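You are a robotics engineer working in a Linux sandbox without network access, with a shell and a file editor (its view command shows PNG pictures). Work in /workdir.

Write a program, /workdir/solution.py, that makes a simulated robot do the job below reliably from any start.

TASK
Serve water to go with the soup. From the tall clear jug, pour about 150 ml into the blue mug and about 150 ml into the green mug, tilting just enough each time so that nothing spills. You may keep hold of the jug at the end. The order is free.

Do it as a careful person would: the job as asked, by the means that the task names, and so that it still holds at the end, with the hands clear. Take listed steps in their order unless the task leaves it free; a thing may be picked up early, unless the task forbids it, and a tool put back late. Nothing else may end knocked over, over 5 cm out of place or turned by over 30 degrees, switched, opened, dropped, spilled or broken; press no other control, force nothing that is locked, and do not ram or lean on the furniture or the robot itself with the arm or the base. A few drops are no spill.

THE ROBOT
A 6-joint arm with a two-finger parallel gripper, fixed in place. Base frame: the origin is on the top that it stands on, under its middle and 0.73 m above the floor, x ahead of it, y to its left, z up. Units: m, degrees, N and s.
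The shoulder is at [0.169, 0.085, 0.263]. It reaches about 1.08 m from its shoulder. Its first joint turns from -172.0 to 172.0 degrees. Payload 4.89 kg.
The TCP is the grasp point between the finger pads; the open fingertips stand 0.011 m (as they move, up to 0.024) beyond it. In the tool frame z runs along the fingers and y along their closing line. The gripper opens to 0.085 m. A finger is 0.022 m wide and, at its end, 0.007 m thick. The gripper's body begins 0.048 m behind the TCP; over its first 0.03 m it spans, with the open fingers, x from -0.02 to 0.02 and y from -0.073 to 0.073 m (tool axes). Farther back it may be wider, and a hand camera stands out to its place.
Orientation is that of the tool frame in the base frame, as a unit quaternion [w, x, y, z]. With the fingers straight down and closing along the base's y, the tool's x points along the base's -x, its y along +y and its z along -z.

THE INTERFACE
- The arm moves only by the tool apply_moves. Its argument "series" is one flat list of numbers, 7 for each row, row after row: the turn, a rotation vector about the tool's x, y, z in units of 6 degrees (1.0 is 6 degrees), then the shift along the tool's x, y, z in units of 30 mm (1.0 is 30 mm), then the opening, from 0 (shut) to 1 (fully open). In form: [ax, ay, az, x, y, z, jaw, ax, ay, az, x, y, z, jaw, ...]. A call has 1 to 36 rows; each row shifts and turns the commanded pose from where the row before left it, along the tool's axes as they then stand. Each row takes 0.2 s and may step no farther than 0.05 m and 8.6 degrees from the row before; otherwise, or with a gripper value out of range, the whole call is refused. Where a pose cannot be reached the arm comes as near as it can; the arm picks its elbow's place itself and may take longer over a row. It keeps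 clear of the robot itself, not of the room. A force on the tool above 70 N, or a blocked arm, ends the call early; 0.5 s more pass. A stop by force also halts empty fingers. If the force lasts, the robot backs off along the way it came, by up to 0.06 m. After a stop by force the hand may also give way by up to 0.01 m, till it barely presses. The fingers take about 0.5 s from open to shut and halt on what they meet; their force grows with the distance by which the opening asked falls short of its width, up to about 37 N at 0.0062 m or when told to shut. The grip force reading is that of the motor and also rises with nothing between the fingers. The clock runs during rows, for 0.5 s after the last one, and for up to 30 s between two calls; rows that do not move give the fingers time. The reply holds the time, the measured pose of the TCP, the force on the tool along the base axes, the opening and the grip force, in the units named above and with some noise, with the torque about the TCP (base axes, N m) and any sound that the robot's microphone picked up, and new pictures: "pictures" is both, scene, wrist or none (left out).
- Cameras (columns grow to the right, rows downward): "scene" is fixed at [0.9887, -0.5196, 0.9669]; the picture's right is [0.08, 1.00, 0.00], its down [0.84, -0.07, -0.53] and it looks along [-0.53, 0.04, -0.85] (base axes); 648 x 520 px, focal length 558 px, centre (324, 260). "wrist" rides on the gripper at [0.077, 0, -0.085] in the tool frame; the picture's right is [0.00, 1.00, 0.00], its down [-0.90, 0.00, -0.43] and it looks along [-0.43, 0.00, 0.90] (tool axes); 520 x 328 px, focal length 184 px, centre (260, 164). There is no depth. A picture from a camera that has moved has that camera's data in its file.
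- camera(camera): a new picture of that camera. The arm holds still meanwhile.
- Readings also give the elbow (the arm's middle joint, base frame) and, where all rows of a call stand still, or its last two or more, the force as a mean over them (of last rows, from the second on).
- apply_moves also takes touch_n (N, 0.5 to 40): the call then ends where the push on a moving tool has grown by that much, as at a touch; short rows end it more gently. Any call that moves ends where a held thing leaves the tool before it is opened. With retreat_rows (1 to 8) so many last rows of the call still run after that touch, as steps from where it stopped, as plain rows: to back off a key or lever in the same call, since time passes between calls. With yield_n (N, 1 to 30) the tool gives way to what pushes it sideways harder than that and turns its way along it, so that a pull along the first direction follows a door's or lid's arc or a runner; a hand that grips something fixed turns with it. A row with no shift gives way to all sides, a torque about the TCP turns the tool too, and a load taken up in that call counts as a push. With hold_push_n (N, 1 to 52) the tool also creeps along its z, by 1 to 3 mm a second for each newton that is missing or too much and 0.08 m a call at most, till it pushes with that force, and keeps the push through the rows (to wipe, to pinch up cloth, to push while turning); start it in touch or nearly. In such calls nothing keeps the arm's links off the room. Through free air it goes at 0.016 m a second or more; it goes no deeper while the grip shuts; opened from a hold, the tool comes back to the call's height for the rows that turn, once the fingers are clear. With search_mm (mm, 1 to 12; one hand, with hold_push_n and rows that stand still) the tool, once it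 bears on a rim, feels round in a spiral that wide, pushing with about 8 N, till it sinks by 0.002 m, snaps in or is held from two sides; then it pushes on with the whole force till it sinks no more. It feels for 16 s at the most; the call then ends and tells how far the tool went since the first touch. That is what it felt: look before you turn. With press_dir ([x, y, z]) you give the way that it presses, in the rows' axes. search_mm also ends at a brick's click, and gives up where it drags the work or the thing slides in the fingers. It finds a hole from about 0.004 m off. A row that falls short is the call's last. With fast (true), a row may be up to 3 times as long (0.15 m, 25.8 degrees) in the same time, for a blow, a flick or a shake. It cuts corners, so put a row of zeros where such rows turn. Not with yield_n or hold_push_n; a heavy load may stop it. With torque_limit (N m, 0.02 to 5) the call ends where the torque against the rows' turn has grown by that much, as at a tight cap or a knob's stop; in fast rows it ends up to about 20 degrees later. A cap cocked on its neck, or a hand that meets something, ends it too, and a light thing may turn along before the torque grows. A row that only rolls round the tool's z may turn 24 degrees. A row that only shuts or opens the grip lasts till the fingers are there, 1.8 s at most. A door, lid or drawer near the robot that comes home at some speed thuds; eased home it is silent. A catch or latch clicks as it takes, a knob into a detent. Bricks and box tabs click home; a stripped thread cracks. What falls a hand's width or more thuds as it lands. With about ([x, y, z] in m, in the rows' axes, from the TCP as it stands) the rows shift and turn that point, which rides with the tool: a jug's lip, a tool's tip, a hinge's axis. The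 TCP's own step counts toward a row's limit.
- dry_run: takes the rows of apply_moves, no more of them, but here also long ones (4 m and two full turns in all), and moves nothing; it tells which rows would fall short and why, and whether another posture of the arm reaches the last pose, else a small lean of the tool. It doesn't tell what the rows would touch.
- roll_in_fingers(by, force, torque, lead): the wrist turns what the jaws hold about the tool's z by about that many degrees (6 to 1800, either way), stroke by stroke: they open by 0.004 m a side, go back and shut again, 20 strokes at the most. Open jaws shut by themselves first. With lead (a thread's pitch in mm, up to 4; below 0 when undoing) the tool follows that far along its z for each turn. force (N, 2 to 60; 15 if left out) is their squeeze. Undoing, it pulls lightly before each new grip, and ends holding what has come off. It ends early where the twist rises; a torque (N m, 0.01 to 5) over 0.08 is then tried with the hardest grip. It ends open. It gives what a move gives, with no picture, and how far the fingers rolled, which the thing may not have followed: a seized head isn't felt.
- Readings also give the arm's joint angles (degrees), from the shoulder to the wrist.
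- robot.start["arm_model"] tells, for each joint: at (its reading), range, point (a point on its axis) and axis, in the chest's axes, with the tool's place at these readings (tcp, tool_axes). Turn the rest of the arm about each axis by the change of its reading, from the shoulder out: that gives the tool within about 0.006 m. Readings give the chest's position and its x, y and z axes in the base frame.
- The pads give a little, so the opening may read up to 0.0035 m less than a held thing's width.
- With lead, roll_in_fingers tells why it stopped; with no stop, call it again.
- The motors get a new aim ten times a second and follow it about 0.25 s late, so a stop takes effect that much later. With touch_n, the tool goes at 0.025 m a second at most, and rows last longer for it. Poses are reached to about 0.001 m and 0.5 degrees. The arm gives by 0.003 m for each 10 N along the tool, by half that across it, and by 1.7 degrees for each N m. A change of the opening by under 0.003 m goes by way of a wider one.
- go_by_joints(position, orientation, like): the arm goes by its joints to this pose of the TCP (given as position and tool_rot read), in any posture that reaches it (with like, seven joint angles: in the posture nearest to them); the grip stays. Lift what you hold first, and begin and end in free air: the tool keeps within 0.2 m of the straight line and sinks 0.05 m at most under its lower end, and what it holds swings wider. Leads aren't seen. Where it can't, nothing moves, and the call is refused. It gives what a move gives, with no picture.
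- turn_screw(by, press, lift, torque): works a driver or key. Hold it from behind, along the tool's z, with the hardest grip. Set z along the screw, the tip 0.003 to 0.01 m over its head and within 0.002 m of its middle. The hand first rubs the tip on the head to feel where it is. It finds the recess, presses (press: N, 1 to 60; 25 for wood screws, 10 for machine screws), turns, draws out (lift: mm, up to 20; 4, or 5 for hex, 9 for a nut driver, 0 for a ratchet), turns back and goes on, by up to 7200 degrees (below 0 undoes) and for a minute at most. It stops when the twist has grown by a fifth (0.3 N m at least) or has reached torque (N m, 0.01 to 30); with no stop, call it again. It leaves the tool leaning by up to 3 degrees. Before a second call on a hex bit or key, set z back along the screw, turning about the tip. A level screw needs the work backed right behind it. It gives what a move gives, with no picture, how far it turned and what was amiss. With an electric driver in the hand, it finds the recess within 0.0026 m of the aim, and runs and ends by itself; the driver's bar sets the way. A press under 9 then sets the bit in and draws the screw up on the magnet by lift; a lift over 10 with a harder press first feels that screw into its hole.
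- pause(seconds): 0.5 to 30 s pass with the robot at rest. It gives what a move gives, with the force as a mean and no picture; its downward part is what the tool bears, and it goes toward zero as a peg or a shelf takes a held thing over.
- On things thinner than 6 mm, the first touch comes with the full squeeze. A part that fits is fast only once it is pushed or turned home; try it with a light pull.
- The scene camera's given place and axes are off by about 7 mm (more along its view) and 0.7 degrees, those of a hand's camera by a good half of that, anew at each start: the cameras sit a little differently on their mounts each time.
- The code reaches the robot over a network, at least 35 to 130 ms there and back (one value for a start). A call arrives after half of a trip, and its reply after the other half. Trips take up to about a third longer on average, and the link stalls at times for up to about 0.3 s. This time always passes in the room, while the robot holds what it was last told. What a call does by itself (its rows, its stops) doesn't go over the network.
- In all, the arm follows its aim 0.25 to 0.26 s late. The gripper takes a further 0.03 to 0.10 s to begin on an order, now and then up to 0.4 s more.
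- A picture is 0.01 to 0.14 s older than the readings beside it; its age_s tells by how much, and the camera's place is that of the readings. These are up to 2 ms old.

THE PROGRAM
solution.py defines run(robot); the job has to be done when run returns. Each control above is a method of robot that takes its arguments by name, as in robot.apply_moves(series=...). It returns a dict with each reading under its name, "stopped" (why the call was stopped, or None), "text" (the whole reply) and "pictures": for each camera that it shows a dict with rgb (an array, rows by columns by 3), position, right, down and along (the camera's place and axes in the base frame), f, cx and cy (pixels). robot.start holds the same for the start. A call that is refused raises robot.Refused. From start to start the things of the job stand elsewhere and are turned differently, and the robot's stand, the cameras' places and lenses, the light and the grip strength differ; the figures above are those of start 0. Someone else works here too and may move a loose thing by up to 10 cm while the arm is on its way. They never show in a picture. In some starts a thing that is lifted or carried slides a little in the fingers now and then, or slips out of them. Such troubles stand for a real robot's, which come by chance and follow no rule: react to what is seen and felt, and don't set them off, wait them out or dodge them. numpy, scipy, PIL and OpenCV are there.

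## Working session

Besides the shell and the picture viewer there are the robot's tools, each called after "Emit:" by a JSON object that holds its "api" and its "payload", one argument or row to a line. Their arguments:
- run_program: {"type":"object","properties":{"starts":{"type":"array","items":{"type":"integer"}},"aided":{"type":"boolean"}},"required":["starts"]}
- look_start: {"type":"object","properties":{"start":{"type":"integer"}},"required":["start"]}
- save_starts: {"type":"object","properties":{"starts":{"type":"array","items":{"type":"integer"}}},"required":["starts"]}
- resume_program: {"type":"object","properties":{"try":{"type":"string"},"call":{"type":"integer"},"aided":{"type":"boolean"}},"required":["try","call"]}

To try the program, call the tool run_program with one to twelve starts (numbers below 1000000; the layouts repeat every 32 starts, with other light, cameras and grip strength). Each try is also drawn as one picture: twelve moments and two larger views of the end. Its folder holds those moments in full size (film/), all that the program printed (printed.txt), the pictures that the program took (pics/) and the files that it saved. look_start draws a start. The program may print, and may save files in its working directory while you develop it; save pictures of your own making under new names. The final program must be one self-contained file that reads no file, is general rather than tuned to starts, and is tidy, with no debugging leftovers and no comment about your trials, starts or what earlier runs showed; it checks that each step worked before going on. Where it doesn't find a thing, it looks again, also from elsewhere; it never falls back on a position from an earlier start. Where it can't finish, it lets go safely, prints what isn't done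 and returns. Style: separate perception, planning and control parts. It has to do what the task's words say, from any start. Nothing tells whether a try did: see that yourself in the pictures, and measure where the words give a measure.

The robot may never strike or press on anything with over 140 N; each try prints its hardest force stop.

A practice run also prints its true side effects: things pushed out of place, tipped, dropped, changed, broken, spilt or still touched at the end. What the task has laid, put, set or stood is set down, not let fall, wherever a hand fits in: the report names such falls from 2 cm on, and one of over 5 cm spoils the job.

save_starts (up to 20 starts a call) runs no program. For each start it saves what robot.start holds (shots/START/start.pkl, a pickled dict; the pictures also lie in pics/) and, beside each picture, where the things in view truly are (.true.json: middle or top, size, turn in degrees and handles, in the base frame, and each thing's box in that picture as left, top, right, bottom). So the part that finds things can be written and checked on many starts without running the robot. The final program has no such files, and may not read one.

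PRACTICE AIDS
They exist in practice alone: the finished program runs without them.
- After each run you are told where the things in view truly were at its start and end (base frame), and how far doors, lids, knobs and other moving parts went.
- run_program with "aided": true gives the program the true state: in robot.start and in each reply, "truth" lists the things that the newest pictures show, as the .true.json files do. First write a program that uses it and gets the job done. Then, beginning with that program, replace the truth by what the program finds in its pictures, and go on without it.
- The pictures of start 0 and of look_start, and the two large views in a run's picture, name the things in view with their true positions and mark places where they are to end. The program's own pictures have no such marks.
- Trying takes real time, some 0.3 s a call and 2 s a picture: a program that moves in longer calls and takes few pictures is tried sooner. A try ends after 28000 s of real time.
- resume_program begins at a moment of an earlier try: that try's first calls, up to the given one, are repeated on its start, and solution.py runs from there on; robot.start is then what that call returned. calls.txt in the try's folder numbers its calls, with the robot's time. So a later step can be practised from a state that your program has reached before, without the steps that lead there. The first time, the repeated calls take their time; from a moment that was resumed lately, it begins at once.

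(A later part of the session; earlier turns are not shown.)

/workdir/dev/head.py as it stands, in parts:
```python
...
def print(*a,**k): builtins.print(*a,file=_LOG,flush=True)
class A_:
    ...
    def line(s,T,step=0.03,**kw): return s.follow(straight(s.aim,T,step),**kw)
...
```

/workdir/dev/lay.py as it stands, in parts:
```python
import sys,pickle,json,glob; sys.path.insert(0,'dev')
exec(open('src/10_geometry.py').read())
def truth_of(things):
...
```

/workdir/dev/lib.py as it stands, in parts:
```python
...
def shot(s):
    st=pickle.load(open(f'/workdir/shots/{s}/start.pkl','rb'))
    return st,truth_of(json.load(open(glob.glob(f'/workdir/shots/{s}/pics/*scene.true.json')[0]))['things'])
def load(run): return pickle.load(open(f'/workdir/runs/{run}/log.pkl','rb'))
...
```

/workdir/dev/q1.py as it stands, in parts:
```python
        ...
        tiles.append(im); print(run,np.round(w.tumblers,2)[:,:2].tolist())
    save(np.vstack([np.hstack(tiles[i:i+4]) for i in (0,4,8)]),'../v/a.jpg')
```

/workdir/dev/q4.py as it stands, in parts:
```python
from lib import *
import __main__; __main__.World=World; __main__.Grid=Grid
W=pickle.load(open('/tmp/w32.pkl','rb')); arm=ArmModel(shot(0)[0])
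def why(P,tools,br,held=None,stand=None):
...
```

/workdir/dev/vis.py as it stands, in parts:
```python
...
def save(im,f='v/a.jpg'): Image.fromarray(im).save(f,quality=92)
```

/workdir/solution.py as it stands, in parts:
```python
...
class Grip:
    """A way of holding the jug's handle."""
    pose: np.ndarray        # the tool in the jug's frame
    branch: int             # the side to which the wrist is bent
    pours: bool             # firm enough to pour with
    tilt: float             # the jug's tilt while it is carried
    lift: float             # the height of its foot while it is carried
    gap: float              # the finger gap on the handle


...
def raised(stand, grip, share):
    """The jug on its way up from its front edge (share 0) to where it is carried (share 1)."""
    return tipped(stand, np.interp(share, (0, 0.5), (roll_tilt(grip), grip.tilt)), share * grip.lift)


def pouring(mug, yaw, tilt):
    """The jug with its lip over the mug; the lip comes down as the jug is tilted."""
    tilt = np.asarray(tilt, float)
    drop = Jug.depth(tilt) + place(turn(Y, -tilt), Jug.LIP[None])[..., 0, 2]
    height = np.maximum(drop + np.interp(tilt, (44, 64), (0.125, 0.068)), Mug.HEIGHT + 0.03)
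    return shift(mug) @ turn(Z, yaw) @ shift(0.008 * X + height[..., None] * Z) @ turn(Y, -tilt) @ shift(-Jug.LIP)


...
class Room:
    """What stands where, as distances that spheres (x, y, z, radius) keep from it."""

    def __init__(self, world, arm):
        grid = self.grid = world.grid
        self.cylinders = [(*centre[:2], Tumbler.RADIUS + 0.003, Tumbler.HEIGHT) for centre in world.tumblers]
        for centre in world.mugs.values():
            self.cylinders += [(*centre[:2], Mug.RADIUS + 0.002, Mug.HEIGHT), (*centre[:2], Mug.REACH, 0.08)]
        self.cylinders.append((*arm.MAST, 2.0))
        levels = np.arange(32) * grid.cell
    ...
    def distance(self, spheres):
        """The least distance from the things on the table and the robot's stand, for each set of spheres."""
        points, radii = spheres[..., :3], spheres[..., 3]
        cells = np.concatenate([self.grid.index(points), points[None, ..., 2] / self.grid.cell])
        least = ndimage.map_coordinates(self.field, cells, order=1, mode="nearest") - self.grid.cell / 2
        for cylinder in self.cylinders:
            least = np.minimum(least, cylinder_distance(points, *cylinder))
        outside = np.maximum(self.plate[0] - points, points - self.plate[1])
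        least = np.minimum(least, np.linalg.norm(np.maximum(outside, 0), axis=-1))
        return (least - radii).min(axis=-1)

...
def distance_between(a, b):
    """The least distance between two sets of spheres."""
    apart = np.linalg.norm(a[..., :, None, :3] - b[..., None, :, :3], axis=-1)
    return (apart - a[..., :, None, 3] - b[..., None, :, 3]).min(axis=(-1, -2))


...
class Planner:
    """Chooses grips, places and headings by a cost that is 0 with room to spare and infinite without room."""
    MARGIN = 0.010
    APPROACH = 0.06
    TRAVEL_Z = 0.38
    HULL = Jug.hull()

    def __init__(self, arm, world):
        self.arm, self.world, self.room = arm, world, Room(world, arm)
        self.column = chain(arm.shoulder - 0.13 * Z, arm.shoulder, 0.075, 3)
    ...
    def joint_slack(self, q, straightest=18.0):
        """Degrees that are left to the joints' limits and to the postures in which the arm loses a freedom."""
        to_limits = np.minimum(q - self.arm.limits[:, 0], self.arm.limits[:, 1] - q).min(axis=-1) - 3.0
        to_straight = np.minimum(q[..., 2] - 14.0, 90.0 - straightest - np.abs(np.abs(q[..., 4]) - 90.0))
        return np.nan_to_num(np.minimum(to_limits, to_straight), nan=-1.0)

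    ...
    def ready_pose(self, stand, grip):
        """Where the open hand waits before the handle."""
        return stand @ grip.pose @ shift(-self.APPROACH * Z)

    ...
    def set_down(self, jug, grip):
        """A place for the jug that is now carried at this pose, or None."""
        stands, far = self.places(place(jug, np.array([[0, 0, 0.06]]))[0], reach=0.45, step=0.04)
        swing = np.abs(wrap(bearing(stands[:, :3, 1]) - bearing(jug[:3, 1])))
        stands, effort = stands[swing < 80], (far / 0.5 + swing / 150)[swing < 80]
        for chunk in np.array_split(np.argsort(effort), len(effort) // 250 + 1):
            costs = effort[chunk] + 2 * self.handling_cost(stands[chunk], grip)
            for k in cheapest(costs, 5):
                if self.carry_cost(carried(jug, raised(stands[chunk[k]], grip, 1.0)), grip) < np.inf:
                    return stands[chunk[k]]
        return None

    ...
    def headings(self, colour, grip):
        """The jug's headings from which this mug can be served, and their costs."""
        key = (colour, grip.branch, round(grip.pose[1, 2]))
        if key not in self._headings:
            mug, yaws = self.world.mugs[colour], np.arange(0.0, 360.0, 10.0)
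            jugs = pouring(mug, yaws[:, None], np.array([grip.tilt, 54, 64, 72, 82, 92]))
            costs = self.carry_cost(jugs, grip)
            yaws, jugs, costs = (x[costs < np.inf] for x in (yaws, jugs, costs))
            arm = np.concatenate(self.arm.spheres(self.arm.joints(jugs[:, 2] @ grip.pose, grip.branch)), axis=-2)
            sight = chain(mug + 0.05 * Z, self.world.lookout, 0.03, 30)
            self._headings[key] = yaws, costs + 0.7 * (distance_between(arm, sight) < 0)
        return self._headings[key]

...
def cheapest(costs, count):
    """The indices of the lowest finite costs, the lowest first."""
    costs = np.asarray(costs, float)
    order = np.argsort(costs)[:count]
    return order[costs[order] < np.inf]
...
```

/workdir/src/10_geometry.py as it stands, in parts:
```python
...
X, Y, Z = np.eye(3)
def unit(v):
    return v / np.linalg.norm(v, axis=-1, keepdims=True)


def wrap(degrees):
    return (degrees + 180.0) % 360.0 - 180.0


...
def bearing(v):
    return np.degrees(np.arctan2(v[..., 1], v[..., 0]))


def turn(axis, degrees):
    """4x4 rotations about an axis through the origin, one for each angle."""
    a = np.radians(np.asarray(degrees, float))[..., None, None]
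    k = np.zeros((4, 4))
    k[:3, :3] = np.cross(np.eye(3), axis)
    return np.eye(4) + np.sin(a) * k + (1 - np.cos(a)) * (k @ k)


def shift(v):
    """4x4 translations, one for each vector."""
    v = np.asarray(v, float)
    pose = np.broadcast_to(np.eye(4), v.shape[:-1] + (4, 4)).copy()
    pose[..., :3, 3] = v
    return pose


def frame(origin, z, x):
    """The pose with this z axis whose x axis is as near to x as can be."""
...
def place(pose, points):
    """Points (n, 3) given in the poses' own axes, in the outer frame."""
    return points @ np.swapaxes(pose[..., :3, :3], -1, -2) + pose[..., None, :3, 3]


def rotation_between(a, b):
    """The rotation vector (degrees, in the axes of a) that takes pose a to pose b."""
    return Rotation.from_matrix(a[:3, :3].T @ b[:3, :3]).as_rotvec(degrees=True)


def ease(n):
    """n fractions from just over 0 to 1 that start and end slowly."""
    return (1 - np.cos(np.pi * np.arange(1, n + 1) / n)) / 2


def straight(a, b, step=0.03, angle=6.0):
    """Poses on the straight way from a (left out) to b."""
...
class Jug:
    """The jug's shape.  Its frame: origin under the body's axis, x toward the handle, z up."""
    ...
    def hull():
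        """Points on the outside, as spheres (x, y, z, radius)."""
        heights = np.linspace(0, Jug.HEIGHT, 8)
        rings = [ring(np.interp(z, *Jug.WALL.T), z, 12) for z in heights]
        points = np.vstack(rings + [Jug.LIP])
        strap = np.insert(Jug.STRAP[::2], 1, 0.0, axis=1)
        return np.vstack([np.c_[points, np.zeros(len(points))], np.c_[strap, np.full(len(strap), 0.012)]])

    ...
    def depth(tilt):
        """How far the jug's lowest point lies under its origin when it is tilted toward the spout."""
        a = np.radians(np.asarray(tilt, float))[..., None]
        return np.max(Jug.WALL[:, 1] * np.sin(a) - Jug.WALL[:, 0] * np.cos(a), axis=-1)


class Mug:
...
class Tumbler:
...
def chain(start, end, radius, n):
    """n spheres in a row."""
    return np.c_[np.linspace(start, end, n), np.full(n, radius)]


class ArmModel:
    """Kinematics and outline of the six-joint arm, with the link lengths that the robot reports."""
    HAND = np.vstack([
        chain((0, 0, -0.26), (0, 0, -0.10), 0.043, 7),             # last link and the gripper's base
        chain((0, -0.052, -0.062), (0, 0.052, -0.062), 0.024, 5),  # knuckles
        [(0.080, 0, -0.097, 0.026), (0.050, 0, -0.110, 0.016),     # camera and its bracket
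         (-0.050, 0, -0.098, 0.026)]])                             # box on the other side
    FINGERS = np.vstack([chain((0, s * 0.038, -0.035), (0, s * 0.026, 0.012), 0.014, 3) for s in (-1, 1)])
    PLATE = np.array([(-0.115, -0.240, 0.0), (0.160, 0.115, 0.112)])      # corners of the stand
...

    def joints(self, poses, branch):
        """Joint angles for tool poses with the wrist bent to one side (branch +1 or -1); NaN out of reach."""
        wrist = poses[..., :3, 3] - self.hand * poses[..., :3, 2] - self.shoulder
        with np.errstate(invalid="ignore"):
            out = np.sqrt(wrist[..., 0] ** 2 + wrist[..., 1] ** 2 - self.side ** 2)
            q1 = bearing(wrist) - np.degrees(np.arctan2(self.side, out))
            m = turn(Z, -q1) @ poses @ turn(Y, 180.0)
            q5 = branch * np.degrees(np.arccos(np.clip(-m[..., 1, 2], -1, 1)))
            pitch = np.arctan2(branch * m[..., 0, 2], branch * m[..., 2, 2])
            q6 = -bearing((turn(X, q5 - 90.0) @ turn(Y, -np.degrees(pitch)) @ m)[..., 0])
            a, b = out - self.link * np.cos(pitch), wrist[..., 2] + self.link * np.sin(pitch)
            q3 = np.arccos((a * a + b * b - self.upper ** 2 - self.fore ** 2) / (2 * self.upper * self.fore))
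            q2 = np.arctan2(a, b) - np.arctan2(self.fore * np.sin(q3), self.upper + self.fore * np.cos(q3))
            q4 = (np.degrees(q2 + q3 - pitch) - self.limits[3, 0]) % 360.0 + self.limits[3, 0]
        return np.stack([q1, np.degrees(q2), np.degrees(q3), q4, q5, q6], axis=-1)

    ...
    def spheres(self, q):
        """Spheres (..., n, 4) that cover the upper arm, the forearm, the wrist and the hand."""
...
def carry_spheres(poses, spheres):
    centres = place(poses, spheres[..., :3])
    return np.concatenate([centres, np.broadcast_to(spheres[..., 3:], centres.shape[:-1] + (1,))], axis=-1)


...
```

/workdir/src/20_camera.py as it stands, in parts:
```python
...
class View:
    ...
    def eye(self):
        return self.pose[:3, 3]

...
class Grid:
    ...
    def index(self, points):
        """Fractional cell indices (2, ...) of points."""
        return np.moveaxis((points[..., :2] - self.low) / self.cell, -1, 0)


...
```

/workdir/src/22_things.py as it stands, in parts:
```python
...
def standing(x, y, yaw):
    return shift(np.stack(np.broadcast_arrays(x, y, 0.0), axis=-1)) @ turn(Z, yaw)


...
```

```bash
cd /workdir && python - <<'E'
import re
s=open('src/10_geometry.py').read()
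old=s[s.index('    def joints(self, poses, branch):'):s.index('            q6 = ')]
new='''    def joints(self, poses, branch):
        """Joint angles for tool poses, NaN out of reach.

        The branch is HANGING for a hand that points down, or LEVEL for a level hand under the wrist's link.
        """
        wrist = poses[..., :3, 3] - self.hand * poses[..., :3, 2] - self.shoulder
        with np.errstate(invalid="ignore"):
            out = np.sqrt(wrist[..., 0] ** 2 + wrist[..., 1] ** 2 - self.side ** 2)
            q1 = bearing(wrist) - np.degrees(np.arctan2(self.side, out))
            m = turn(Z, -q1) @ poses @ turn(Y, 180.0)
            if branch == LEVEL:
                q5, pitch = np.degrees(np.arctan2(m[..., 0, 2], -m[..., 1, 2])), np.full(q1.shape, np.pi / 2)
            else:
                q5, pitch = np.degrees(np.arccos(np.clip(-m[..., 1, 2], -1, 1))), np.arctan2(m[..., 0, 2], m[..., 2, 2])
'''
s=s.replace(old,new).replace('class ArmModel:','HANGING, LEVEL = "hanging", "level"\n\n\nclass ArmModel:')
open('src/10_geometry.py','w').write(s)
E
cat > src/30_planning.py <<'E'


# ======================================================================================================
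# Planning
# ======================================================================================================

HOOK_POINT = np.array([0.105, 0.0, 0.140])      # where the strap is clamped, in the jug's frame
PIVOT_TILT = 8.0                                # the jug stands on its front edge alone
LANDING_TILT = 34.0                             # it leaves and meets the table
CARRY_TILT = 44.0                               # it nearly balances in the hand
CARRY_HEIGHT = 0.125                            # of its lowest point


@dataclass(frozen=True, eq=False)
class Grip:
    """A way of holding the jug's handle."""
    pose: np.ndarray        # the tool in the jug's frame
    branch: str
    opening: float          # of the fingers on their way in
    gap: float              # between the fingers on the handle


def hook(side, dip=0.0):
    """One finger through the loop from this side, with the camera up.  Only the level hand can pour."""
    point = HOOK_POINT if dip == 0 else np.array([0.1035, 0.0, 0.130])
    pose = shift(point) @ turn(X, -side * dip) @ frame(0 * Z, side * Y, Z) @ shift(0.005 * Z)
    return Grip(pose, LEVEL if dip == 0 else HANGING, 0.45, 0.015)


def pinch(side, lean):
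    """The top of the handle between the pads, with the camera to this side and the hand leaning over the jug."""
    pose = shift((0.072 + 0.0003 * max(lean, 0), 0, 0.183)) @ turn(Y, -lean) @ frame(0 * Z, -Z, side * X)
    return Grip(pose @ shift(0.006 * Z), HANGING, 0.6, 0.022)


POURING_GRIPS = [hook(side) for side in (-1, 1)]
TURNING_GRIPS = ([pinch(side, lean) for lean in (0, 12, -15, 22, -30, -45) for side in (-1, 1)]
                 + [hook(side, dip) for dip in (40, 30) for side in (-1, 1)])


def tipped(stand, tilt, skid=0.0):
    """The jug that stood at this pose, tipped onto its front edge.

    With skid 0 that edge stays where it is; with skid 1 it slides back so that the handle rises straight up.
    """
    tilt = np.asarray(tilt, float)
    rolled = shift(-Jug.FOOT * X) @ turn(Y, -tilt) @ shift(Jug.FOOT * X)
    back = skid * (HOOK_POINT[0] - place(rolled, HOOK_POINT[None])[..., 0, 0])
    return stand @ shift(back[..., None] * X) @ rolled


def raised(stand, share, skid=0.0):
    """The jug on its way up from its front edge (share 0) to where it is carried (share 1)."""
    share = np.asarray(share, float)
    tilt = np.interp(share, (0, 0.6), (LANDING_TILT, CARRY_TILT))
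    handle = place(tipped(np.eye(4), LANDING_TILT, skid), HOOK_POINT[None])[0]
    rise = place(tipped(np.eye(4), tilt), HOOK_POINT[None])[..., 0, 2] + share * CARRY_HEIGHT
    return stand @ shift(handle[0] * X + rise[..., None] * Z) @ turn(Y, -tilt) @ shift(-HOOK_POINT)


def pivoted(stand, swing):
    """The standing jug after it has been swung round its front edge."""
    return stand @ shift(-Jug.FOOT * X) @ turn(Z, swing) @ shift(Jug.FOOT * X)


def pouring(mug, yaw, tilt):
    """The jug with its lip over the mug; the lip comes down as the jug is tilted."""
    tilt = np.asarray(tilt, float)
    drop = Jug.depth(tilt) + place(turn(Y, -tilt), Jug.LIP[None])[..., 0, 2]
    height = np.maximum(drop + np.interp(tilt, (CARRY_TILT, 64), (CARRY_HEIGHT, 0.068)), Mug.HEIGHT + 0.03)
    return shift(mug) @ turn(Z, yaw) @ shift(0.008 * X + height[..., None] * Z) @ turn(Y, -tilt) @ shift(-Jug.LIP)


def swept(a, b, swing, pivot, step=0.018, angle=4.0):
    """Poses from a to b, gently: they swing about the vertical while their point pivot goes straight."""
    start, end = place(a, pivot[None])[0], place(b, pivot[None])[0]
    rest = rotation_between(turn(Z, swing) @ a, b)
    rows = max(np.linalg.norm(end - start) / step + np.radians(abs(swing)) * np.linalg.norm(pivot) / step,
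               abs(swing) / angle, np.linalg.norm(rest) / 1.5)
    t = ease(int(np.pi / 2 * rows) + 4)
    poses = shift(start + t[:, None] * (end - start))
    poses[:, :3, :3] = ((turn(Z, t * swing) @ a)[:, :3, :3]
                        @ Rotation.from_rotvec(t[:, None] * rest, degrees=True).as_matrix())
    return poses @ shift(-pivot)


def cylinder_distance(points, x, y, radius, height):
    out, over = np.hypot(points[..., 0] - x, points[..., 1] - y) - radius, points[..., 2] - height
    return np.hypot(np.maximum(out, 0), np.maximum(over, 0)) + np.minimum(np.maximum(out, over), 0)


def distance_between(a, b):
    """The least distance between two sets of spheres."""
    apart = np.linalg.norm(a[..., :, None, :3] - b[..., None, :, :3], axis=-1)
    return (apart - a[..., :, None, 3] - b[..., None, :, 3]).min(axis=(-1, -2))


def cheapest(costs, count=None):
    """The indices of the lowest finite costs, the lowest first."""
    costs = np.asarray(costs, float)
    order = np.argsort(costs)[:count]
    return order[costs[order] < np.inf]


class Room:
    """What stands where, as distances that spheres (x, y, z, radius) keep from it."""

    def __init__(self, world, arm):
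        grid = self.grid = world.grid
        self.cylinders = [(*centre[:2], Tumbler.RADIUS + 0.003, Tumbler.HEIGHT) for centre in world.tumblers]
        for centre in world.mugs.values():
            self.cylinders += [(*centre[:2], Mug.RADIUS + 0.002, Mug.HEIGHT), (*centre[:2], Mug.REACH, 0.08)]
        self.cylinders.append((*arm.MAST, 2.0))
        levels = np.arange(32) * grid.cell
        solid = ndimage.grey_dilation(world.clutter, size=3)[..., None] > levels + 0.005
        self.field = ndimage.distance_transform_edt(~solid, sampling=grid.cell) if solid.any() else solid + 1.0
        self.plate = arm.PLATE
        self.inland = ndimage.distance_transform_edt(world.table, sampling=grid.cell)

    def distance(self, spheres):
        """The least distance from the things on the table and the robot's stand, for each set of spheres."""
        points, radii = spheres[..., :3], spheres[..., 3]
        cells = np.concatenate([self.grid.index(points), points[None, ..., 2] / self.grid.cell])
        least = ndimage.map_coordinates(self.field, cells, order=1, mode="nearest") - self.grid.cell / 2
        for cylinder in self.cylinders:
            least = np.minimum(least, cylinder_distance(points, *cylinder))
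        outside = np.maximum(self.plate[0] - points, points - self.plate[1])
        least = np.minimum(least, np.linalg.norm(np.maximum(outside, 0), axis=-1))
        return (least - radii).min(axis=-1)

    def from_edge(self, poses):
        """How far the poses' origins lie inside the table's edge."""
        return ndimage.map_coordinates(self.inland, self.grid.index(poses[..., :3, 3]), order=1)


@dataclass(frozen=True, eq=False)
class Lift:
    """The jug is taken up for pouring."""
    grip: Grip
    skid: float


@dataclass(frozen=True, eq=False)
class Pivot:
    """The jug is swung round its front edge and left standing."""
    grip: Grip
    swing: float


class Planner:
    """Chooses grips, places and headings by a cost that is 0 with room to spare and infinite without room."""
    MARGIN = 0.008
    APPROACH = 0.05
    TRAVEL_Z = 0.38
    SKIDS = (0.5, 1.0, 0.0)
    HULL = Jug.hull()

    def __init__(self, arm, world):
        self.arm, self.world, self.room = arm, world, Room(world, arm)
        self.column = chain(arm.shoulder - 0.13 * Z, arm.shoulder, 0.075, 3)
        self._headings = {}

    # ---- costs of paths (..., poses, 4, 4) ----

    def joint_slack(self, q, branch):
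        """Degrees that are left to the joints' limits and to the postures in which the arm loses a freedom."""
        to_limits = np.minimum(q - self.arm.limits[:, 0], self.arm.limits[:, 1] - q).min(axis=-1) - 3.0
        bent_wrist = 160.0 - np.abs(q[..., 4]) if branch == LEVEL else 72.0 - np.abs(q[..., 4] - 90.0)
        return np.nan_to_num(np.min([to_limits, q[..., 2] - 12.0, bent_wrist], axis=0), nan=-1.0)

    def clearance(self, q, held=None, stand=None):
        """The room that is left round the arm and the held jug, or with the jug standing at stand."""
        upper, fore, wrist, hand = self.arm.spheres(q)
        limbs = np.concatenate([fore, wrist, hand], axis=-2)
        body = np.concatenate([upper, np.broadcast_to(self.column, upper.shape[:-2] + self.column.shape)], axis=-2)
        rooms = [self.room.distance(limbs), (limbs[..., 2] - limbs[..., 3]).min(axis=-1),
                 distance_between(hand, body), distance_between(wrist, self.column),
                 distance_between(hand[..., 3:, :], fore)]
        if held is not None:
            jug = carry_spheres(held, self.HULL)
            rooms += [self.room.distance(jug), distance_between(jug[..., ::3, :], np.concatenate([body, fore], -2))]
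        if stand is not None:
            local = carry_spheres(np.linalg.inv(stand), limbs)
            rooms.append((cylinder_distance(local, 0, 0, 0.055, Jug.HEIGHT) - local[..., 3]).min(axis=-1))
            rooms.append(distance_between(local, self.HULL[-5:]))
        return np.min(rooms, axis=0)

    def cost(self, tools, branch, held=None, stand=None):
        q = self.arm.joints(tools, branch)
        slack = self.joint_slack(q, branch).min(axis=-1)
        usable = (slack > 0) & ~(np.abs(np.diff(q, axis=-2)) > 150).any(axis=(-1, -2))
        room = np.zeros(slack.shape)
        if usable.any():
            extras = [None if x is None else np.broadcast_to(x, tools.shape)[usable] for x in (held, stand)]
            room[usable] = self.clearance(q[usable], *extras).min(axis=-1) - self.MARGIN
        tight = np.maximum(1 - room / 0.025, 0) ** 2 + 0.6 * np.maximum(1 - slack / 18, 0) ** 2
        return np.where(room > 0, tight, np.inf)

    def carry_cost(self, jugs, grip):
        return self.cost(jugs @ grip.pose, grip.branch, held=jugs)

    # ---- reaching the handle, lifting the jug and setting it down ----

    def ready_pose(self, stand, grip):
        """Where the open hand waits before the handle."""
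        return stand @ grip.pose @ shift(-self.APPROACH * Z)

    def overhead_pose(self, stand, grip):
        """Where the hand is clear of everything, above the ready pose and no farther from the shoulder."""
        ready = self.ready_pose(stand, grip)
        inward = unit((self.arm.shoulder - ready[..., :3, 3]) * (X + Y))
        wrist = ready[..., :3, 3] - self.arm.hand * ready[..., :3, 2] - self.arm.shoulder
        rise = (self.TRAVEL_Z - ready[..., 2:3, 3]) * Z
        stretch = np.linalg.norm(wrist + rise, axis=-1, keepdims=True) - (0.77 if grip.branch == LEVEL else 0.87)
        return shift(rise + 1.2 * np.maximum(stretch, 0) * inward) @ ready

    def reach_cost(self, stands, grip):
        """For jugs standing at these poses: the cost of coming down to the handle, or of leaving it."""
        ready, overhead = self.ready_pose(stands, grip), self.overhead_pose(stands, grip)
        coming = np.stack([overhead + (ready - overhead) * t for t in (0, 0.5, 0.75)], axis=-3)
        entering = np.stack([overhead, ready, stands @ grip.pose], axis=-3)
        return np.maximum(self.cost(coming, grip.branch, stand=stands[..., None, :, :]),
                          self.cost(entering, grip.branch))

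    def lift_cost(self, stands, grip, skid):
        stands = stands[..., None, :, :]
        jugs = np.concatenate([tipped(stands, np.array([0.25, 0.6]) * LANDING_TILT, skid),
                               raised(stands, np.array([0, 0.25, 0.5, 1]), skid)], axis=-3)
        return self.carry_cost(jugs, grip)

    def transfers(self, a, b):
        """Ways of the level hand from pose a to pose b."""
        q = self.arm.joints(np.array([a, b]), LEVEL)
        swing = np.diff(q[:, 0] + q[:, 4])[0]
        return [] if np.isnan(swing) else [swept(a, b, swing, -back * Z) for back in (0.0, 0.12, self.arm.hand)]

    def transfer(self, a, b, hold):
        """The hand's best way from a to b with the jug held (hold: the tool in its frame), and that way's cost."""
        ways = self.transfers(a, b)
        costs = [0.05 * k + self.cost(way[::3], LEVEL, held=way[::3] @ np.linalg.inv(hold)) for k, way in enumerate(ways)]
        for k in cheapest(costs, 1):
            crossing = np.abs(self.arm.joints(ways[k], LEVEL)[:, 4]).min() < 8
            return ways[k], costs[k] + 0.4 * crossing + len(ways[k]) / 200
        return None, np.inf

    def set_down(self, jug, grip):
        """A place for the jug that is now carried at this pose, or None."""
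        spots = shift(self.world.grid.points[::3, ::3].reshape(-1, 3))
        spots = spots[self.room.from_edge(spots) > 0.11]
        spots = spots[self.room.distance(carry_spheres(spots, chain(0.01 * Z, 0.09 * Z, 0.06, 3))) > 0.03]
        stands = (spots[:, None] @ turn(Z, np.arange(0.0, 360.0, 15.0))).reshape(-1, 4, 4)
        effort = (np.linalg.norm((stands[:, :3, 3] - jug[:3, 3])[:, :2], axis=1) / 0.8
                  + np.abs(wrap(bearing(stands[:, :3, 1]) - bearing(jug[:3, 1]))) / 250)
        options = []
        for chunk in np.array_split(np.argsort(effort), len(effort) // 400 + 1):
            if options and effort[chunk[0]] > min(total for total, _ in options):
                break
            costs = 2 * self.lift_cost(stands[chunk], grip, 0.0)
            costs[costs < np.inf] += 2 * self.reach_cost(stands[chunk[costs < np.inf]], grip)
            for k in cheapest(costs + effort[chunk], 3):
                way_cost = self.transfer(jug @ grip.pose, raised(stands[chunk[k]], 1.0) @ grip.pose, grip.pose)[1]
                options.append((costs[k] + effort[chunk[k]] + way_cost / 2, stands[chunk[k]]))
        return next((options[k][1] for k in cheapest([total for total, _ in options], 1)), None)

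    # ---- pouring ----

    def headings(self, colour, grip):
        """The jug's headings from which this mug can be served, and their costs."""
        if (colour, grip) not in self._headings:
            mug, yaws = self.world.mugs[colour], np.arange(0.0, 360.0, 10.0)
            jugs = pouring(mug, yaws[:, None], np.array([CARRY_TILT, 54, 64, 72, 82, 92]))
            costs = self.carry_cost(jugs, grip)
            yaws, jugs, costs = (x[costs < np.inf] for x in (yaws, jugs, costs))
            q = self.arm.joints(jugs[:, 2] @ grip.pose, LEVEL)
            sight = chain(mug + 0.05 * Z, self.world.lookout, 0.03, 30)
            hidden = distance_between(np.concatenate(self.arm.spheres(q), axis=-2), sight) < 0
            self._headings[colour, grip] = yaws, 2 * costs + 0.8 * hidden + np.where(np.abs(q[:, 4]) < 15, np.inf, 0)
        return self._headings[colour, grip]

    def heading_for(self, colour, jug, grip):
        """The heading for pouring into this mug, with the jug now carried at this pose, and its cost."""
        yaws, costs = self.headings(colour, grip)
        best = None, np.inf
        for k in cheapest(costs + np.abs(wrap(yaws + 90 - bearing(jug[:3, 1]))) / 200, 10):
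            if costs[k] < best[1]:
                over = pouring(self.world.mugs[colour], yaws[k], CARRY_TILT)
                total = costs[k] + self.transfer(jug @ grip.pose, over @ grip.pose, grip.pose)[1]
                best = min(best, (yaws[k], total), key=lambda rated: rated[1])
        return best

    def serving_cost(self, grip, colours):
        """What the harder of these mugs costs with this grip."""
        return max(self.headings(colour, grip)[1].min(initial=np.inf) for colour in colours)

    # ---- what to do with the standing jug ----

    def taking_costs(self, stands, colours):
        """For each standing pose, the costs of the lifts in self.lifts."""
        costs = np.full((len(stands), len(POURING_GRIPS), len(self.SKIDS)), np.inf)
        for g, grip in enumerate(POURING_GRIPS):
            reach = self.reach_cost(stands, grip)
            ok = reach < np.inf
            for s, skid in enumerate(self.SKIDS):
                lift = np.maximum(reach[ok], self.lift_cost(stands[ok], grip, skid))
                costs[ok, g, s] = lift + 0.05 * s + self.serving_cost(grip, colours) / 3
        return costs.reshape(len(stands), -1)

    def pivots(self, stand):
        """The swings that can be given to the jug at this pose: (cost, pivot), with the best grip for each."""
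        swings = np.arange(-200.0, 201.0, 10.0)
        middle = len(swings) // 2
        goals = pivoted(stand, swings)
        totals = np.full((len(TURNING_GRIPS), len(swings)), np.inf)
        inland = self.room.from_edge(goals) >= min(0.085, self.room.from_edge(stand[None])[0] - 0.003)
        for g, grip in enumerate(TURNING_GRIPS):
            first = self.reach_cost(stand, grip)
            if first == np.inf:
                continue
            jugs = tipped(goals[:, None], np.array([0, PIVOT_TILT]))
            costs = np.maximum(first, np.where(inland, self.carry_cost(jugs, grip), np.inf))
            roll = self.arm.joints(jugs[:, 1] @ grip.pose, grip.branch)[:, 5]
            for way in (np.arange(middle, len(swings)), np.arange(middle, -1, -1)):
                wraps = np.abs(np.diff(roll[way], prepend=roll[middle])) > 150
                totals[g, way] = np.maximum.accumulate(np.where(wraps, np.inf, costs[way]))
            ok = totals[g] < np.inf
            totals[g, ok] = np.maximum(totals[g, ok], self.reach_cost(goals[ok], grip)) + 0.02 * g
        totals[:, middle] = np.inf
        return [(totals[:, k].min() + abs(swings[k]) / 400, Pivot(TURNING_GRIPS[np.argmin(totals[:, k])], swings[k]))
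                for k in cheapest(totals.min(axis=0))]

    def best_step(self, stand, colours, pivots_left):
        """The cost of getting the jug at this pose ready for pouring, and the first step toward that."""
        lifts = [Lift(grip, skid) for grip in POURING_GRIPS for skid in self.SKIDS]
        options = list(zip(2 * self.taking_costs(stand[None], colours)[0], lifts))
        if pivots_left and min(cost for cost, _ in options) > 0.7:
            pivots = self.pivots(stand)
            goals = pivoted(stand, np.array([pivot.swing for _, pivot in pivots]))
            if pivots_left == 1:
                rests = 2 * self.taking_costs(goals, colours).min(axis=1, initial=np.inf)
            else:
                rests = [self.best_step(goal, colours, pivots_left - 1)[0] if pivot.swing % 30 == 0 else np.inf
                         for goal, (_, pivot) in zip(goals, pivots)]
            options += [(0.5 + cost + rest, pivot) for (cost, pivot), rest in zip(pivots, rests)]
        return min(options, key=lambda option: option[0])

    def next_step(self, colours):
        """A Lift, or a Pivot that leads to one, or None."""
        for pivots in (1, 2):
            cost, step = self.best_step(self.world.jug, colours, pivots)
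            if cost < np.inf:
                return step
        return None
E
cat > dev/q3.py <<'E'
from lib import *
import __main__; __main__.World=World; __main__.Grid=Grid
W=pickle.load(open('/tmp/w32.pkl','rb')); arm=ArmModel(shot(0)[0])
def name(g):
    if g.gap<0.02: return 'hook%s%.0f'%('R' if g.pose[1,2]<0 else 'L',np.degrees(np.arcsin(-g.pose[2,2])))
    return 'pinch%+.0f/%+d'%(np.degrees(np.arcsin(g.pose[0,2])),np.sign(g.pose[0,0]))
def desc(J):
    d=J[:3,3]-arm.shoulder*[1,1,0]; return 'D%.2f rel%4.0f'%(np.linalg.norm(d),wrap(bearing(J[:3,0])-bearing(d)))
def solve(w,full=True):
    o=desc(w.jug); cols=['blue','green']
    for it in range(4):
        P=Planner(arm,w)
        if it==0: o+=' edge %.2f'%P.room.from_edge(w.jug[None])[0]+' serve '+','.join('%.1f'%P.serving_cost(g,cols) for g in POURING_GRIPS)
        s=P.next_step(cols)
        if s is None: return o+' FAIL'
        if isinstance(s,Lift):
            g=s.grip; o+=' => %s skid%.1f %.2f/%.2f'%(name(g),s.skid,P.reach_cost(w.jug,g),P.lift_cost(w.jug,g,s.skid))
            if not full: return o
            jug=raised(w.jug,1.,s.skid)
            for c in cols:
                y,cost=P.heading_for(c,jug,g)
                if y is None: return o+' NOWAY'
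                jug=pouring(w.mugs[c],y,CARRY_TILT); o+=' q5=%d(%.1f)'%(arm.joints(jug@g.pose,LEVEL)[4],cost)
            sd=P.set_down(jug,g); return o+' down '+(desc(sd)+' q5=%d'%arm.joints(sd@g.pose,LEVEL)[4] if sd is not None else 'NONE')
        w=replace(w,jug=pivoted(w.jug,s.swing)); o+=' -> %s %+.0f %s'%(name(s.grip),s.swing,desc(w.jug))
    return o+' LOOP'
if __name__=='__main__':
    for s in map(int,sys.argv[1:]):
        t=time.time(); print('%2d'%s,solve(W[s]),'%.0fs'%(time.time()-t),flush=True)
E
cat > dev/all32.sh <<'E'
cd /workdir/dev; export OMP_NUM_THREADS=1; (timeout 550 python q3.py $(seq 0 15) > /tmp/o1.txt &  timeout 550 python q3.py $(seq 16 31) > /tmp/o2.txt; wait); cat /tmp/o1.txt /tmp/o2.txt | cut -c1-220
E
bash dev/all32.sh
```

```text
 0 D0.89 rel  16 edge 0.15 serve 0.0,0.1 -> pinch+22/-1 +40 D0.87 rel  54 => hookR-0 skid0.5 0.65/0.31 q5=-112(0.5) q5=-116(0.5) down D0.75 rel  89 q5=-88 3s
16 D0.82 rel-168 edge 0.28 serve 0.0,0.0 FAIL 2sTraceback (most recent call last):
  File "/workdir/dev/q3.py", line 29, in <module>
    t=time.time(); print('%2d'%s,solve(W[s]),'%.0fs'%(time.time()-t),flush=True)
                                 ~~~~~^^^^^^
  File "/workdir/dev/q3.py", line 14, in solve
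    s=P.next_step(cols)
  File "/workdir/src/30_planning.py", line 349, in next_step
    cost, step = self.best_step(self.world.jug, colours, pivots)
                 ~~~~~~~~~~~~~~^^^^^^^^^^^^^^^^^^^^^^^^^^^^^^^^^
  File "/workdir/src/30_planning.py", line 339, in best_step
    rests = 2 * self.taking_costs(goals, colours).min(axis=1, initial=np.inf)
                ~~~~~~~~~~~~~~~~~^^^^^^^^^^^^^^^^
  File "/workdir/src/30_planning.py", line 306, in taking_costs
    return costs.reshape(len(stands), -1)
           ~~~~~~~~~~~~~^^^^^^^^^^^^^^^^^
ValueError: cannot reshape array of size 0 into shape (0,newaxis)
Traceback (most recent call last):
  File "/workdir/dev/q3.py", line 29, in <module>
    t=time.time(); print('%2d'%s,solve(W[s]),'%.0fs'%(time.time()-t),flush=True)
                                 ~~~~~^^^^^^
  File "/workdir/dev/q3.py", line 14, in solve
    s=P.next_step(cols)
  File "/workdir/src/30_planning.py", line 349, in next_step
    cost, step = self.best_step(self.world.jug, colours, pivots)
                 ~~~~~~~~~~~~~~^^^^^^^^^^^^^^^^^^^^^^^^^^^^^^^^^
  File "/workdir/src/30_planning.py", line 339, in best_step
    rests = 2 * self.taking_costs(goals, colours).min(axis=1, initial=np.inf)
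                ~~~~~~~~~~~~~~~~~^^^^^^^^^^^^^^^^
  File "/workdir/src/30_planning.py", line 306, in taking_costs
    return costs.reshape(len(stands), -1)
           ~~~~~~~~~~~~~^^^^^^^^^^^^^^^^^
ValueError: cannot reshape array of size 0 into shape (0,newaxis)
```

```bash
cd /workdir && sed -i 's/return costs.reshape(len(stands), -1)/return costs.reshape(len(stands), len(POURING_GRIPS) * len(self.SKIDS))/' src/30_planning.py && bash dev/all32.sh
```

```text
 0 D0.89 rel  16 edge 0.15 serve 0.0,0.1 -> pinch+22/-1 +40 D0.87 rel  54 => hookR-0 skid0.5 0.65/0.31 q5=-112(0.5) q5=-116(0.5) down D0.75 rel  89 q5=-88 2s
 1 D1.01 rel -72 edge 0.13 serve 0.0,0.3 FAIL 0s
 2 D0.89 rel 101 edge 0.16 serve 0.2,0.2 => hookR-0 skid0.5 0.65/0.38 q5=-113(0.2) q5=126(1.2) down D0.73 rel-176 q5=35 1s
 3 D0.89 rel  76 edge 0.19 serve 0.1,0.0 => hookR-0 skid0.5 0.65/0.01 q5=-52(0.2) q5=116(1.0) down D0.45 rel-122 q5=90 1s
 4 D0.84 rel 105 edge 0.29 serve 0.0,0.0 -> pinch+0/-1 +10 D0.83 rel 116 => hookR-0 skid0.5 0.65/0.04 q5=-116(0.2) q5=-108(0.1) down D0.92 rel  56 q5=-130 2s
 5 D0.94 rel 165 edge 0.09 serve 0.8,0.0 FAIL 0s
 6 D0.96 rel  65 edge 0.14 serve 0.6,0.0 => hookR-0 skid0.0 0.54/0.39 q5=-116(0.3) q5=110(2.0) down D0.60 rel-145 q5=67 2s
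 7 D0.77 rel 118 edge 0.30 serve 0.1,0.0 -> pinch+0/-1 -20 D0.79 rel  98 => hookR-0 skid0.5 0.65/0.00 q5=-123(0.2) q5=-120(0.2) down D0.83 rel  74 q5=-108 2s
 8 D0.79 rel 104 edge 0.27 serve 1.2,0.0 -> pinch+0/-1 -10 D0.80 rel  94 => hookR-0 skid0.5 0.65/0.00 q5=-18(0.2) q5=110(2.7) down D0.73 rel 124 q5=-34 2s
 9 D0.87 rel  31 edge 0.14 serve 0.1,0.8 -> pinch+22/-1 +30 D0.86 rel  60 => hookR-0 skid0.5 0.65/0.00 q5=-120(0.2) q5=-124(0.4) down D0.75 rel  74 q5=-109 2s
10 D0.82 rel-118 edge 0.13 serve 0.8,0.0 -> pinch+0/-1 +30 D0.84 rel -88 => hookL-0 skid0.5 0.65/0.01 q5=-19(0.1) q5=87(0.8) down D0.43 rel  91 q5=93 2s
11 D1.01 rel  86 edge 0.07 serve 0.0,0.0 FAIL 0s
12 D0.84 rel -36 edge 0.07 serve 0.0,1.3 -> pinch+12/-1 -30 D0.82 rel -65 => hookL-0 skid0.5 0.65/0.00 q5=-18(1.5) q5=28(0.7) down D0.56 rel -70 q5=-25 2s
13 D0.85 rel  94 edge 0.24 serve 0.0,0.8 => hookR-0 skid0.5 0.69/0.00 q5=26(0.6) q5=30(0.1) down D0.35 rel-104 q5=105 2s
14 D0.87 rel   9 edge 0.18 serve 0.0,0.1 -> pinch+12/-1 +50 D0.85 rel  57 => hookR-0 skid0.5 0.65/0.12 q5=-120(0.3) q5=-67(0.1) down D0.81 rel  63 q5=-122 2s
15 D0.73 rel -66 edge 0.15 serve 0.0,0.0 -> pinch+0/-1 -90 D0.67 rel-158 => hookR-0 skid0.5 0.65/0.05 q5=-28(0.6) q5=-109(0.1) down D0.64 rel  76 q5=-107 2s
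16 D0.82 rel-168 edge 0.28 serve 0.0,0.0 FAIL 1s
17 D1.00 rel -66 edge 0.08 serve 0.0,0.0 FAIL 0s
18 D0.81 rel  15 edge 0.09 serve 0.8,0.8 -> pinch+0/-1 -60 D0.80 rel -41 => hookL-0 skid0.5 0.65/0.00 q5=-14(0.9) q5=72(0.7) down D0.82 rel -39 q5=-10 2s
19 D0.82 rel  47 edge 0.12 serve 0.8,0.0 -> pinch+0/-1 +10 D0.82 rel  57 => hookR-0 skid0.5 0.65/0.12 q5=-115(1.0) q5=95(0.9) down D0.83 rel  89 q5=-88 1s
20 D0.75 rel-159 edge 0.30 serve 0.1,0.0 -> pinch+0/-1 +20 D0.76 rel-138 => hookL-0 skid0.5 0.65/0.00 q5=-113(0.1) q5=100(0.9) down D0.70 rel-139 q5=-135 2s
21 D0.79 rel  17 edge 0.12 serve 0.8,0.0 -> pinch+0/-1 -60 D0.78 rel -40 => hookL-0 skid0.5 0.65/0.00 q5=-15(0.1) q5=54(0.7) down D0.77 rel -44 q5=-14 2s
22 D0.91 rel  55 edge 0.11 serve 0.8,0.0 FAIL 0s
23 D0.82 rel-160 edge 0.31 serve 0.0,0.0 -> pinch+0/+1 -70 D0.83 rel 127 => hookR-0 skid0.5 0.65/0.88 q5=-115(0.2) q5=-119(0.1) down D0.90 rel  78 q5=-103 3s
24 D0.70 rel 159 edge 0.13 serve 0.0,0.0 -> pinch+0/+1 -70 D0.75 rel  87 => hookR-0 skid0.5 0.65/0.06 q5=-111(0.2) q5=129(0.8) down D0.62 rel 133 q5=-14 3s
25 D0.77 rel -92 edge 0.06 serve 1.6,0.1 -> pinch+0/-1 +10 D0.78 rel -82 => hookL-0 skid0.5 0.65/0.00 q5=20(0.5) q5=107(0.4) down D0.66 rel -16 q5=14 3s
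26 D0.93 rel 117 edge 0.17 serve 0.0,0.0 -> pinch-30/-1 +30 D0.91 rel 148 => hookR-0 skid0.5 0.65/0.01 q5=-92(0.2) q5=-120(0.1) down D0.86 rel  78 q5=-103 1s
27 D0.96 rel-108 edge 0.15 serve 0.0,0.0 FAIL 0s
28 D0.74 rel -19 edge 0.06 serve 1.4,0.0 -> pinch+0/-1 -60 D0.70 rel -76 => hookL-0 skid0.5 0.65/0.25 q5=-92(0.2) q5=38(0.7) down D0.56 rel   1 q5=31 3s
29 D0.82 rel  79 edge 0.23 serve 0.0,0.8 -> pinch+0/-1 -20 D0.83 rel  60 => hookR-0 skid0.5 0.65/0.00 q5=-122(0.2) q5=-28(0.4) down D0.45 rel  58 q5=-135 3s
30 D0.98 rel -81 edge 0.10 serve 1.1,0.0 FAIL 0s
31 D0.89 rel 137 edge 0.16 serve 0.0,0.0 FAIL 1s
```

```bash
cd /workdir && cat > dev/q4.py <<'E'
from q3 import *
def why(P,tools,br,held=None,stand=None):
    s=P; q=arm.joints(tools,br)
    if np.isnan(q).any(): return 'reach'+''.join(map(str,np.isnan(q[:,2]).astype(int)))
    upper, fore, wrist, hand = arm.spheres(q)
    limbs=np.concatenate([fore,wrist,hand],-2); body=np.concatenate([upper,np.broadcast_to(s.column,upper.shape[:-2]+s.column.shape)],-2)
    R=dict(fore=s.room.distance(fore),wrist=s.room.distance(wrist),hand=s.room.distance(hand),table=(limbs[...,2]-limbs[...,3]).min(-1),handbody=distance_between(hand,body),wristcol=distance_between(wrist,s.column),handfore=distance_between(hand[...,3:,:],fore))
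    if held is not None:
        jug=carry_spheres(held,s.HULL); R.update(jug=s.room.distance(jug),jugarm=distance_between(jug,np.concatenate([body,fore],-2)))
    if stand is not None:
        local=carry_spheres(np.linalg.inv(stand),limbs); R.update(stand=(cylinder_distance(local,0,0,0.055,0.21)-local[...,3]).min(-1),strap=distance_between(local,s.HULL[-5:]))
    o=['%s[%d] %.0f'%(k,v.argmin(),v.min()*1000) for k,v in R.items() if v.min()<0.012]
    lim=np.minimum(q-arm.limits[:,0],arm.limits[:,1]-q)
    o+=['q%d=%.0f'%(j+1,q[lim[:,j].argmin(),j]) for j in range(6) if lim[:,j].min()<(14 if j==4 else 5)]
    if q[:,2].min()<14:o.append('elbow %.0f'%q[:,2].min())
    if br!=LEVEL and (np.abs(q[:,4]-90)>70).any(): o.append('q5 %.0f'%q[np.abs(q[:,4]-90).argmax(),4])
    if (np.abs(np.diff(q,axis=0))>150).any(): o.append('jump')
    return ' '.join(o) or 'ok'
def draw(w,size=330):
    im=np.full((size,size,3),255,np.uint8); k=size/1.1
    f=lambda p:(int((0.15-p[1])*k),int((1.0-p[0])*k))
    for i,j in np.argwhere(w.table): cv2.circle(im,f(w.grid.points[i,j]),2,(250,225,235) if w.clutter[i,j]<0.01 else (150,150,150),-1)
    for c,col in zip(w.mugs.values(),[(0,0,255),(0,160,0)]): cv2.circle(im,f(c),int(0.039*k),col,-1); cv2.circle(im,f(c),int(0.078*k),col,1)
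    for c in w.tumblers: cv2.circle(im,f(c),int(0.039*k),(0,0,0),1)
    J=w.jug; cv2.circle(im,f(J[:3,3]),int(0.058*k),(255,0,0),2); cv2.line(im,f(J[:3,3]),f(place(J,0.11*X[None])[0]),(255,0,0),3); cv2.circle(im,f(arm.shoulder),15,(0,0,0),-1)
    return im
if __name__=='__main__':
  ims=[]
  for s in map(int,sys.argv[1:]):
    w=W[s]; P=Planner(arm,w); print('layout',s,desc(w.jug)); ims.append(draw(w)); cv2.putText(ims[-1],str(s),(5,20),0,0.7,(0,0,0),2)
    for k,g in enumerate(POURING_GRIPS+TURNING_GRIPS):
        J=w.jug
        if np.isnan(arm.joints(J@g.pose,g.branch)).any(): continue
        r,o=P.ready_pose(J,g),P.overhead_pose(J,g)
        c=why(P,np.array([o+(r-o)*t for t in(0,0.5,0.75)]),g.branch,stand=J)
        if 'table' in c: continue
        t='  %s come: %s | enter: %s'%(name(g),c,why(P,np.array([o,r,J@g.pose]),g.branch))
        if k<2:
            for skid in (0,0.5,1):
                lift=np.concatenate([tipped(J,np.array([0.25,0.6])*LANDING_TILT,skid),raised(J,np.array([0,0.25,0.5,1]),skid)]); t+=' | '+why(P,lift@g.pose,g.branch,lift)
        else: jugs=tipped(J,np.array([0,PIVOT_TILT])); t+=' | '+why(P,jugs@g.pose,g.branch,jugs)
        print(t)
    print('   pivots',sorted(int(p.swing) for c,p in P.pivots(J)))
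  while len(ims)%3: ims.append(ims[0]*0)
  save(np.vstack([np.hstack(ims[i:i+3]) for i in range(0,len(ims),3)]),'../v/a.jpg')
E
cd dev; python q4.py 1 5 11 16 17 22 27 30 31
```

```text
layout 1 D1.01 rel -72
  hookL40 come: ok | enter: ok | jug[0] -5
  hookL30 come: strap[2] 10 | enter: wrist[1] 8 | jug[0] -5
   pivots []
layout 5 D0.94 rel 165
  hookR-0 come: ok | enter: hand[1] 6 | reach011111 | reach011111 | jug[1] -5
  pinch+0/-1 come: q6=-174 | enter: q6=-174 | reach01
  pinch+0/+1 come: ok | enter: ok | reach01
  pinch-15/-1 come: q6=-173 | enter: q6=-173 | jug[0] -1 q6=-173
  pinch-15/+1 come: ok | enter: ok | jug[0] -1
  pinch-30/-1 come: q6=-173 | enter: q6=-173 | jug[0] -1 q6=-173
  pinch-30/+1 come: ok | enter: ok | jug[0] -1
  pinch-45/-1 come: q6=-174 | enter: q6=-174 | jug[0] -1 q6=-174
  pinch-45/+1 come: ok | enter: ok | jug[0] -1
  hookR40 come: strap[2] 9 | enter: ok | jug[0] -1
  hookL40 come: ok | enter: reach010 | reach01
  hookR30 come: strap[2] 10 | enter: ok | jug[0] -1
   pivots []
layout 11 D1.01 rel  86
  hookR-0 come: ok | enter: hand[1] -16 | jug[0] -4 | jug[0] -5 | jug[1] -5
  hookR40 come: strap[2] 9 q6=-179 | enter: q6=-179 | jug[0] -5 q6=-179
  hookR30 come: strap[2] 10 q6=-179 | enter: q6=-179 | jug[0] -5 q6=-179
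   pivots []
layout 16 D0.82 rel-168
  hookR-0 come: hand[2] -31 | enter: reach010 | reach111111 | reach011111 | reach000001
  hookL-0 come: handfore[2] -42 q5=-179 | enter: hand[1] -22 handfore[1] -42 q5=-179 | hand[0] 6 handfore[0] -32 jug[2] -17 q5=-175 elbow 8 | hand[0] 6 handfore[0] -32 q5=-175 | hand[0] 7 handfore[0] -32 q5=-174
  pinch+0/-1 come: ok | enter: ok | ok
  pinch+0/+1 come: ok | enter: ok | ok
  pinch+12/-1 come: ok | enter: ok | ok
  pinch+12/+1 come: ok | enter: ok | ok
  pinch-15/-1 come: ok | enter: ok | ok
  pinch-15/+1 come: ok | enter: ok | ok
  pinch+22/-1 come: ok | enter: ok | elbow 12
  pinch+22/+1 come: ok | enter: ok | elbow 12
  pinch-30/-1 come: ok | enter: ok | ok
  pinch-30/+1 come: ok | enter: ok | ok
  pinch-45/-1 come: ok | enter: ok | ok
  pinch-45/+1 come: ok | enter: hand[2] 3 | hand[0] 3
  hookR40 come: strap[2] 9 | enter: hand[2] -15 | hand[0] -15
  hookL40 come: strap[2] 9 | enter: ok | ok
  hookR30 come: strap[2] 10 | enter: hand[1] -21 | hand[0] -16
  hookL30 come: strap[2] 10 | enter: ok | ok
   pivots [-30, -20, -10, 10, 20, 30, 40, 50]
layout 17 D1.00 rel -66
  hookL40 come: stand[2] 11 | enter: ok | jug[0] -5
  hookL30 come: strap[2] 11 | enter: ok | jug[0] -5
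   pivots []
layout 22 D0.91 rel  55
  hookR-0 come: ok | enter: ok | jug[0] -1 | jug[0] -1 | reach000001
  pinch+22/-1 come: ok | enter: ok | jug[0] -5
  pinch+22/+1 come: ok | enter: ok | jug[0] -5
  hookR40 come: strap[2] 9 | enter: ok | jug[0] -5
  hookR30 come: strap[2] 10 | enter: ok | jug[0] -5
   pivots []
layout 27 D0.96 rel-108
  hookL-0 come: ok | enter: hand[1] 5 | jug[0] 1 | jug[0] 9 | ok
  pinch-45/-1 come: ok | enter: elbow 7 | reach01
  pinch-45/+1 come: ok | enter: elbow 7 | reach01
  hookL40 come: strap[2] 9 q6=-177 | enter: q6=-177 | jug[0] -2 q6=179 jump
  hookL30 come: strap[2] 10 q6=-178 | enter: q6=-178 | jug[0] -2 q6=-178 jump
   pivots []
layout 30 D0.98 rel -81
  hookL-0 come: ok | enter: hand[1] -14 | jug[0] -5 | jug[0] -5 | jug[0] -5
  hookL40 come: strap[2] 9 | enter: ok | jug[0] -5
  hookL30 come: strap[2] 10 | enter: wrist[2] 9 | wrist[0] 9 jug[0] -5
   pivots []
layout 31 D0.89 rel 137
  hookR-0 come: ok | enter: hand[1] -16 | ok | ok | ok
  pinch+0/-1 come: ok | enter: ok | ok
  pinch+0/+1 come: ok | enter: ok | ok
  pinch+12/-1 come: ok | enter: ok | reach01
  pinch+12/+1 come: ok | enter: ok | reach01
  pinch-15/-1 come: ok | enter: ok | ok
  pinch-15/+1 come: ok | enter: ok | ok
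  pinch+22/-1 come: reach001 | enter: reach010 | reach01
  pinch+22/+1 come: reach001 | enter: reach010 | reach01
  pinch-30/-1 come: ok | enter: ok | ok
  pinch-30/+1 come: ok | enter: ok | ok
  pinch-45/-1 come: ok | enter: ok | ok
  pinch-45/+1 come: ok | enter: ok | ok
  hookR40 come: strap[2] 9 | enter: ok | ok
  hookR30 come: strap[2] 10 | enter: wrist[2] -4 | wrist[0] -4
   pivots [-10, 10, 20, 30, 40, 50, 60, 70, 80, 90, 100, 110]
```

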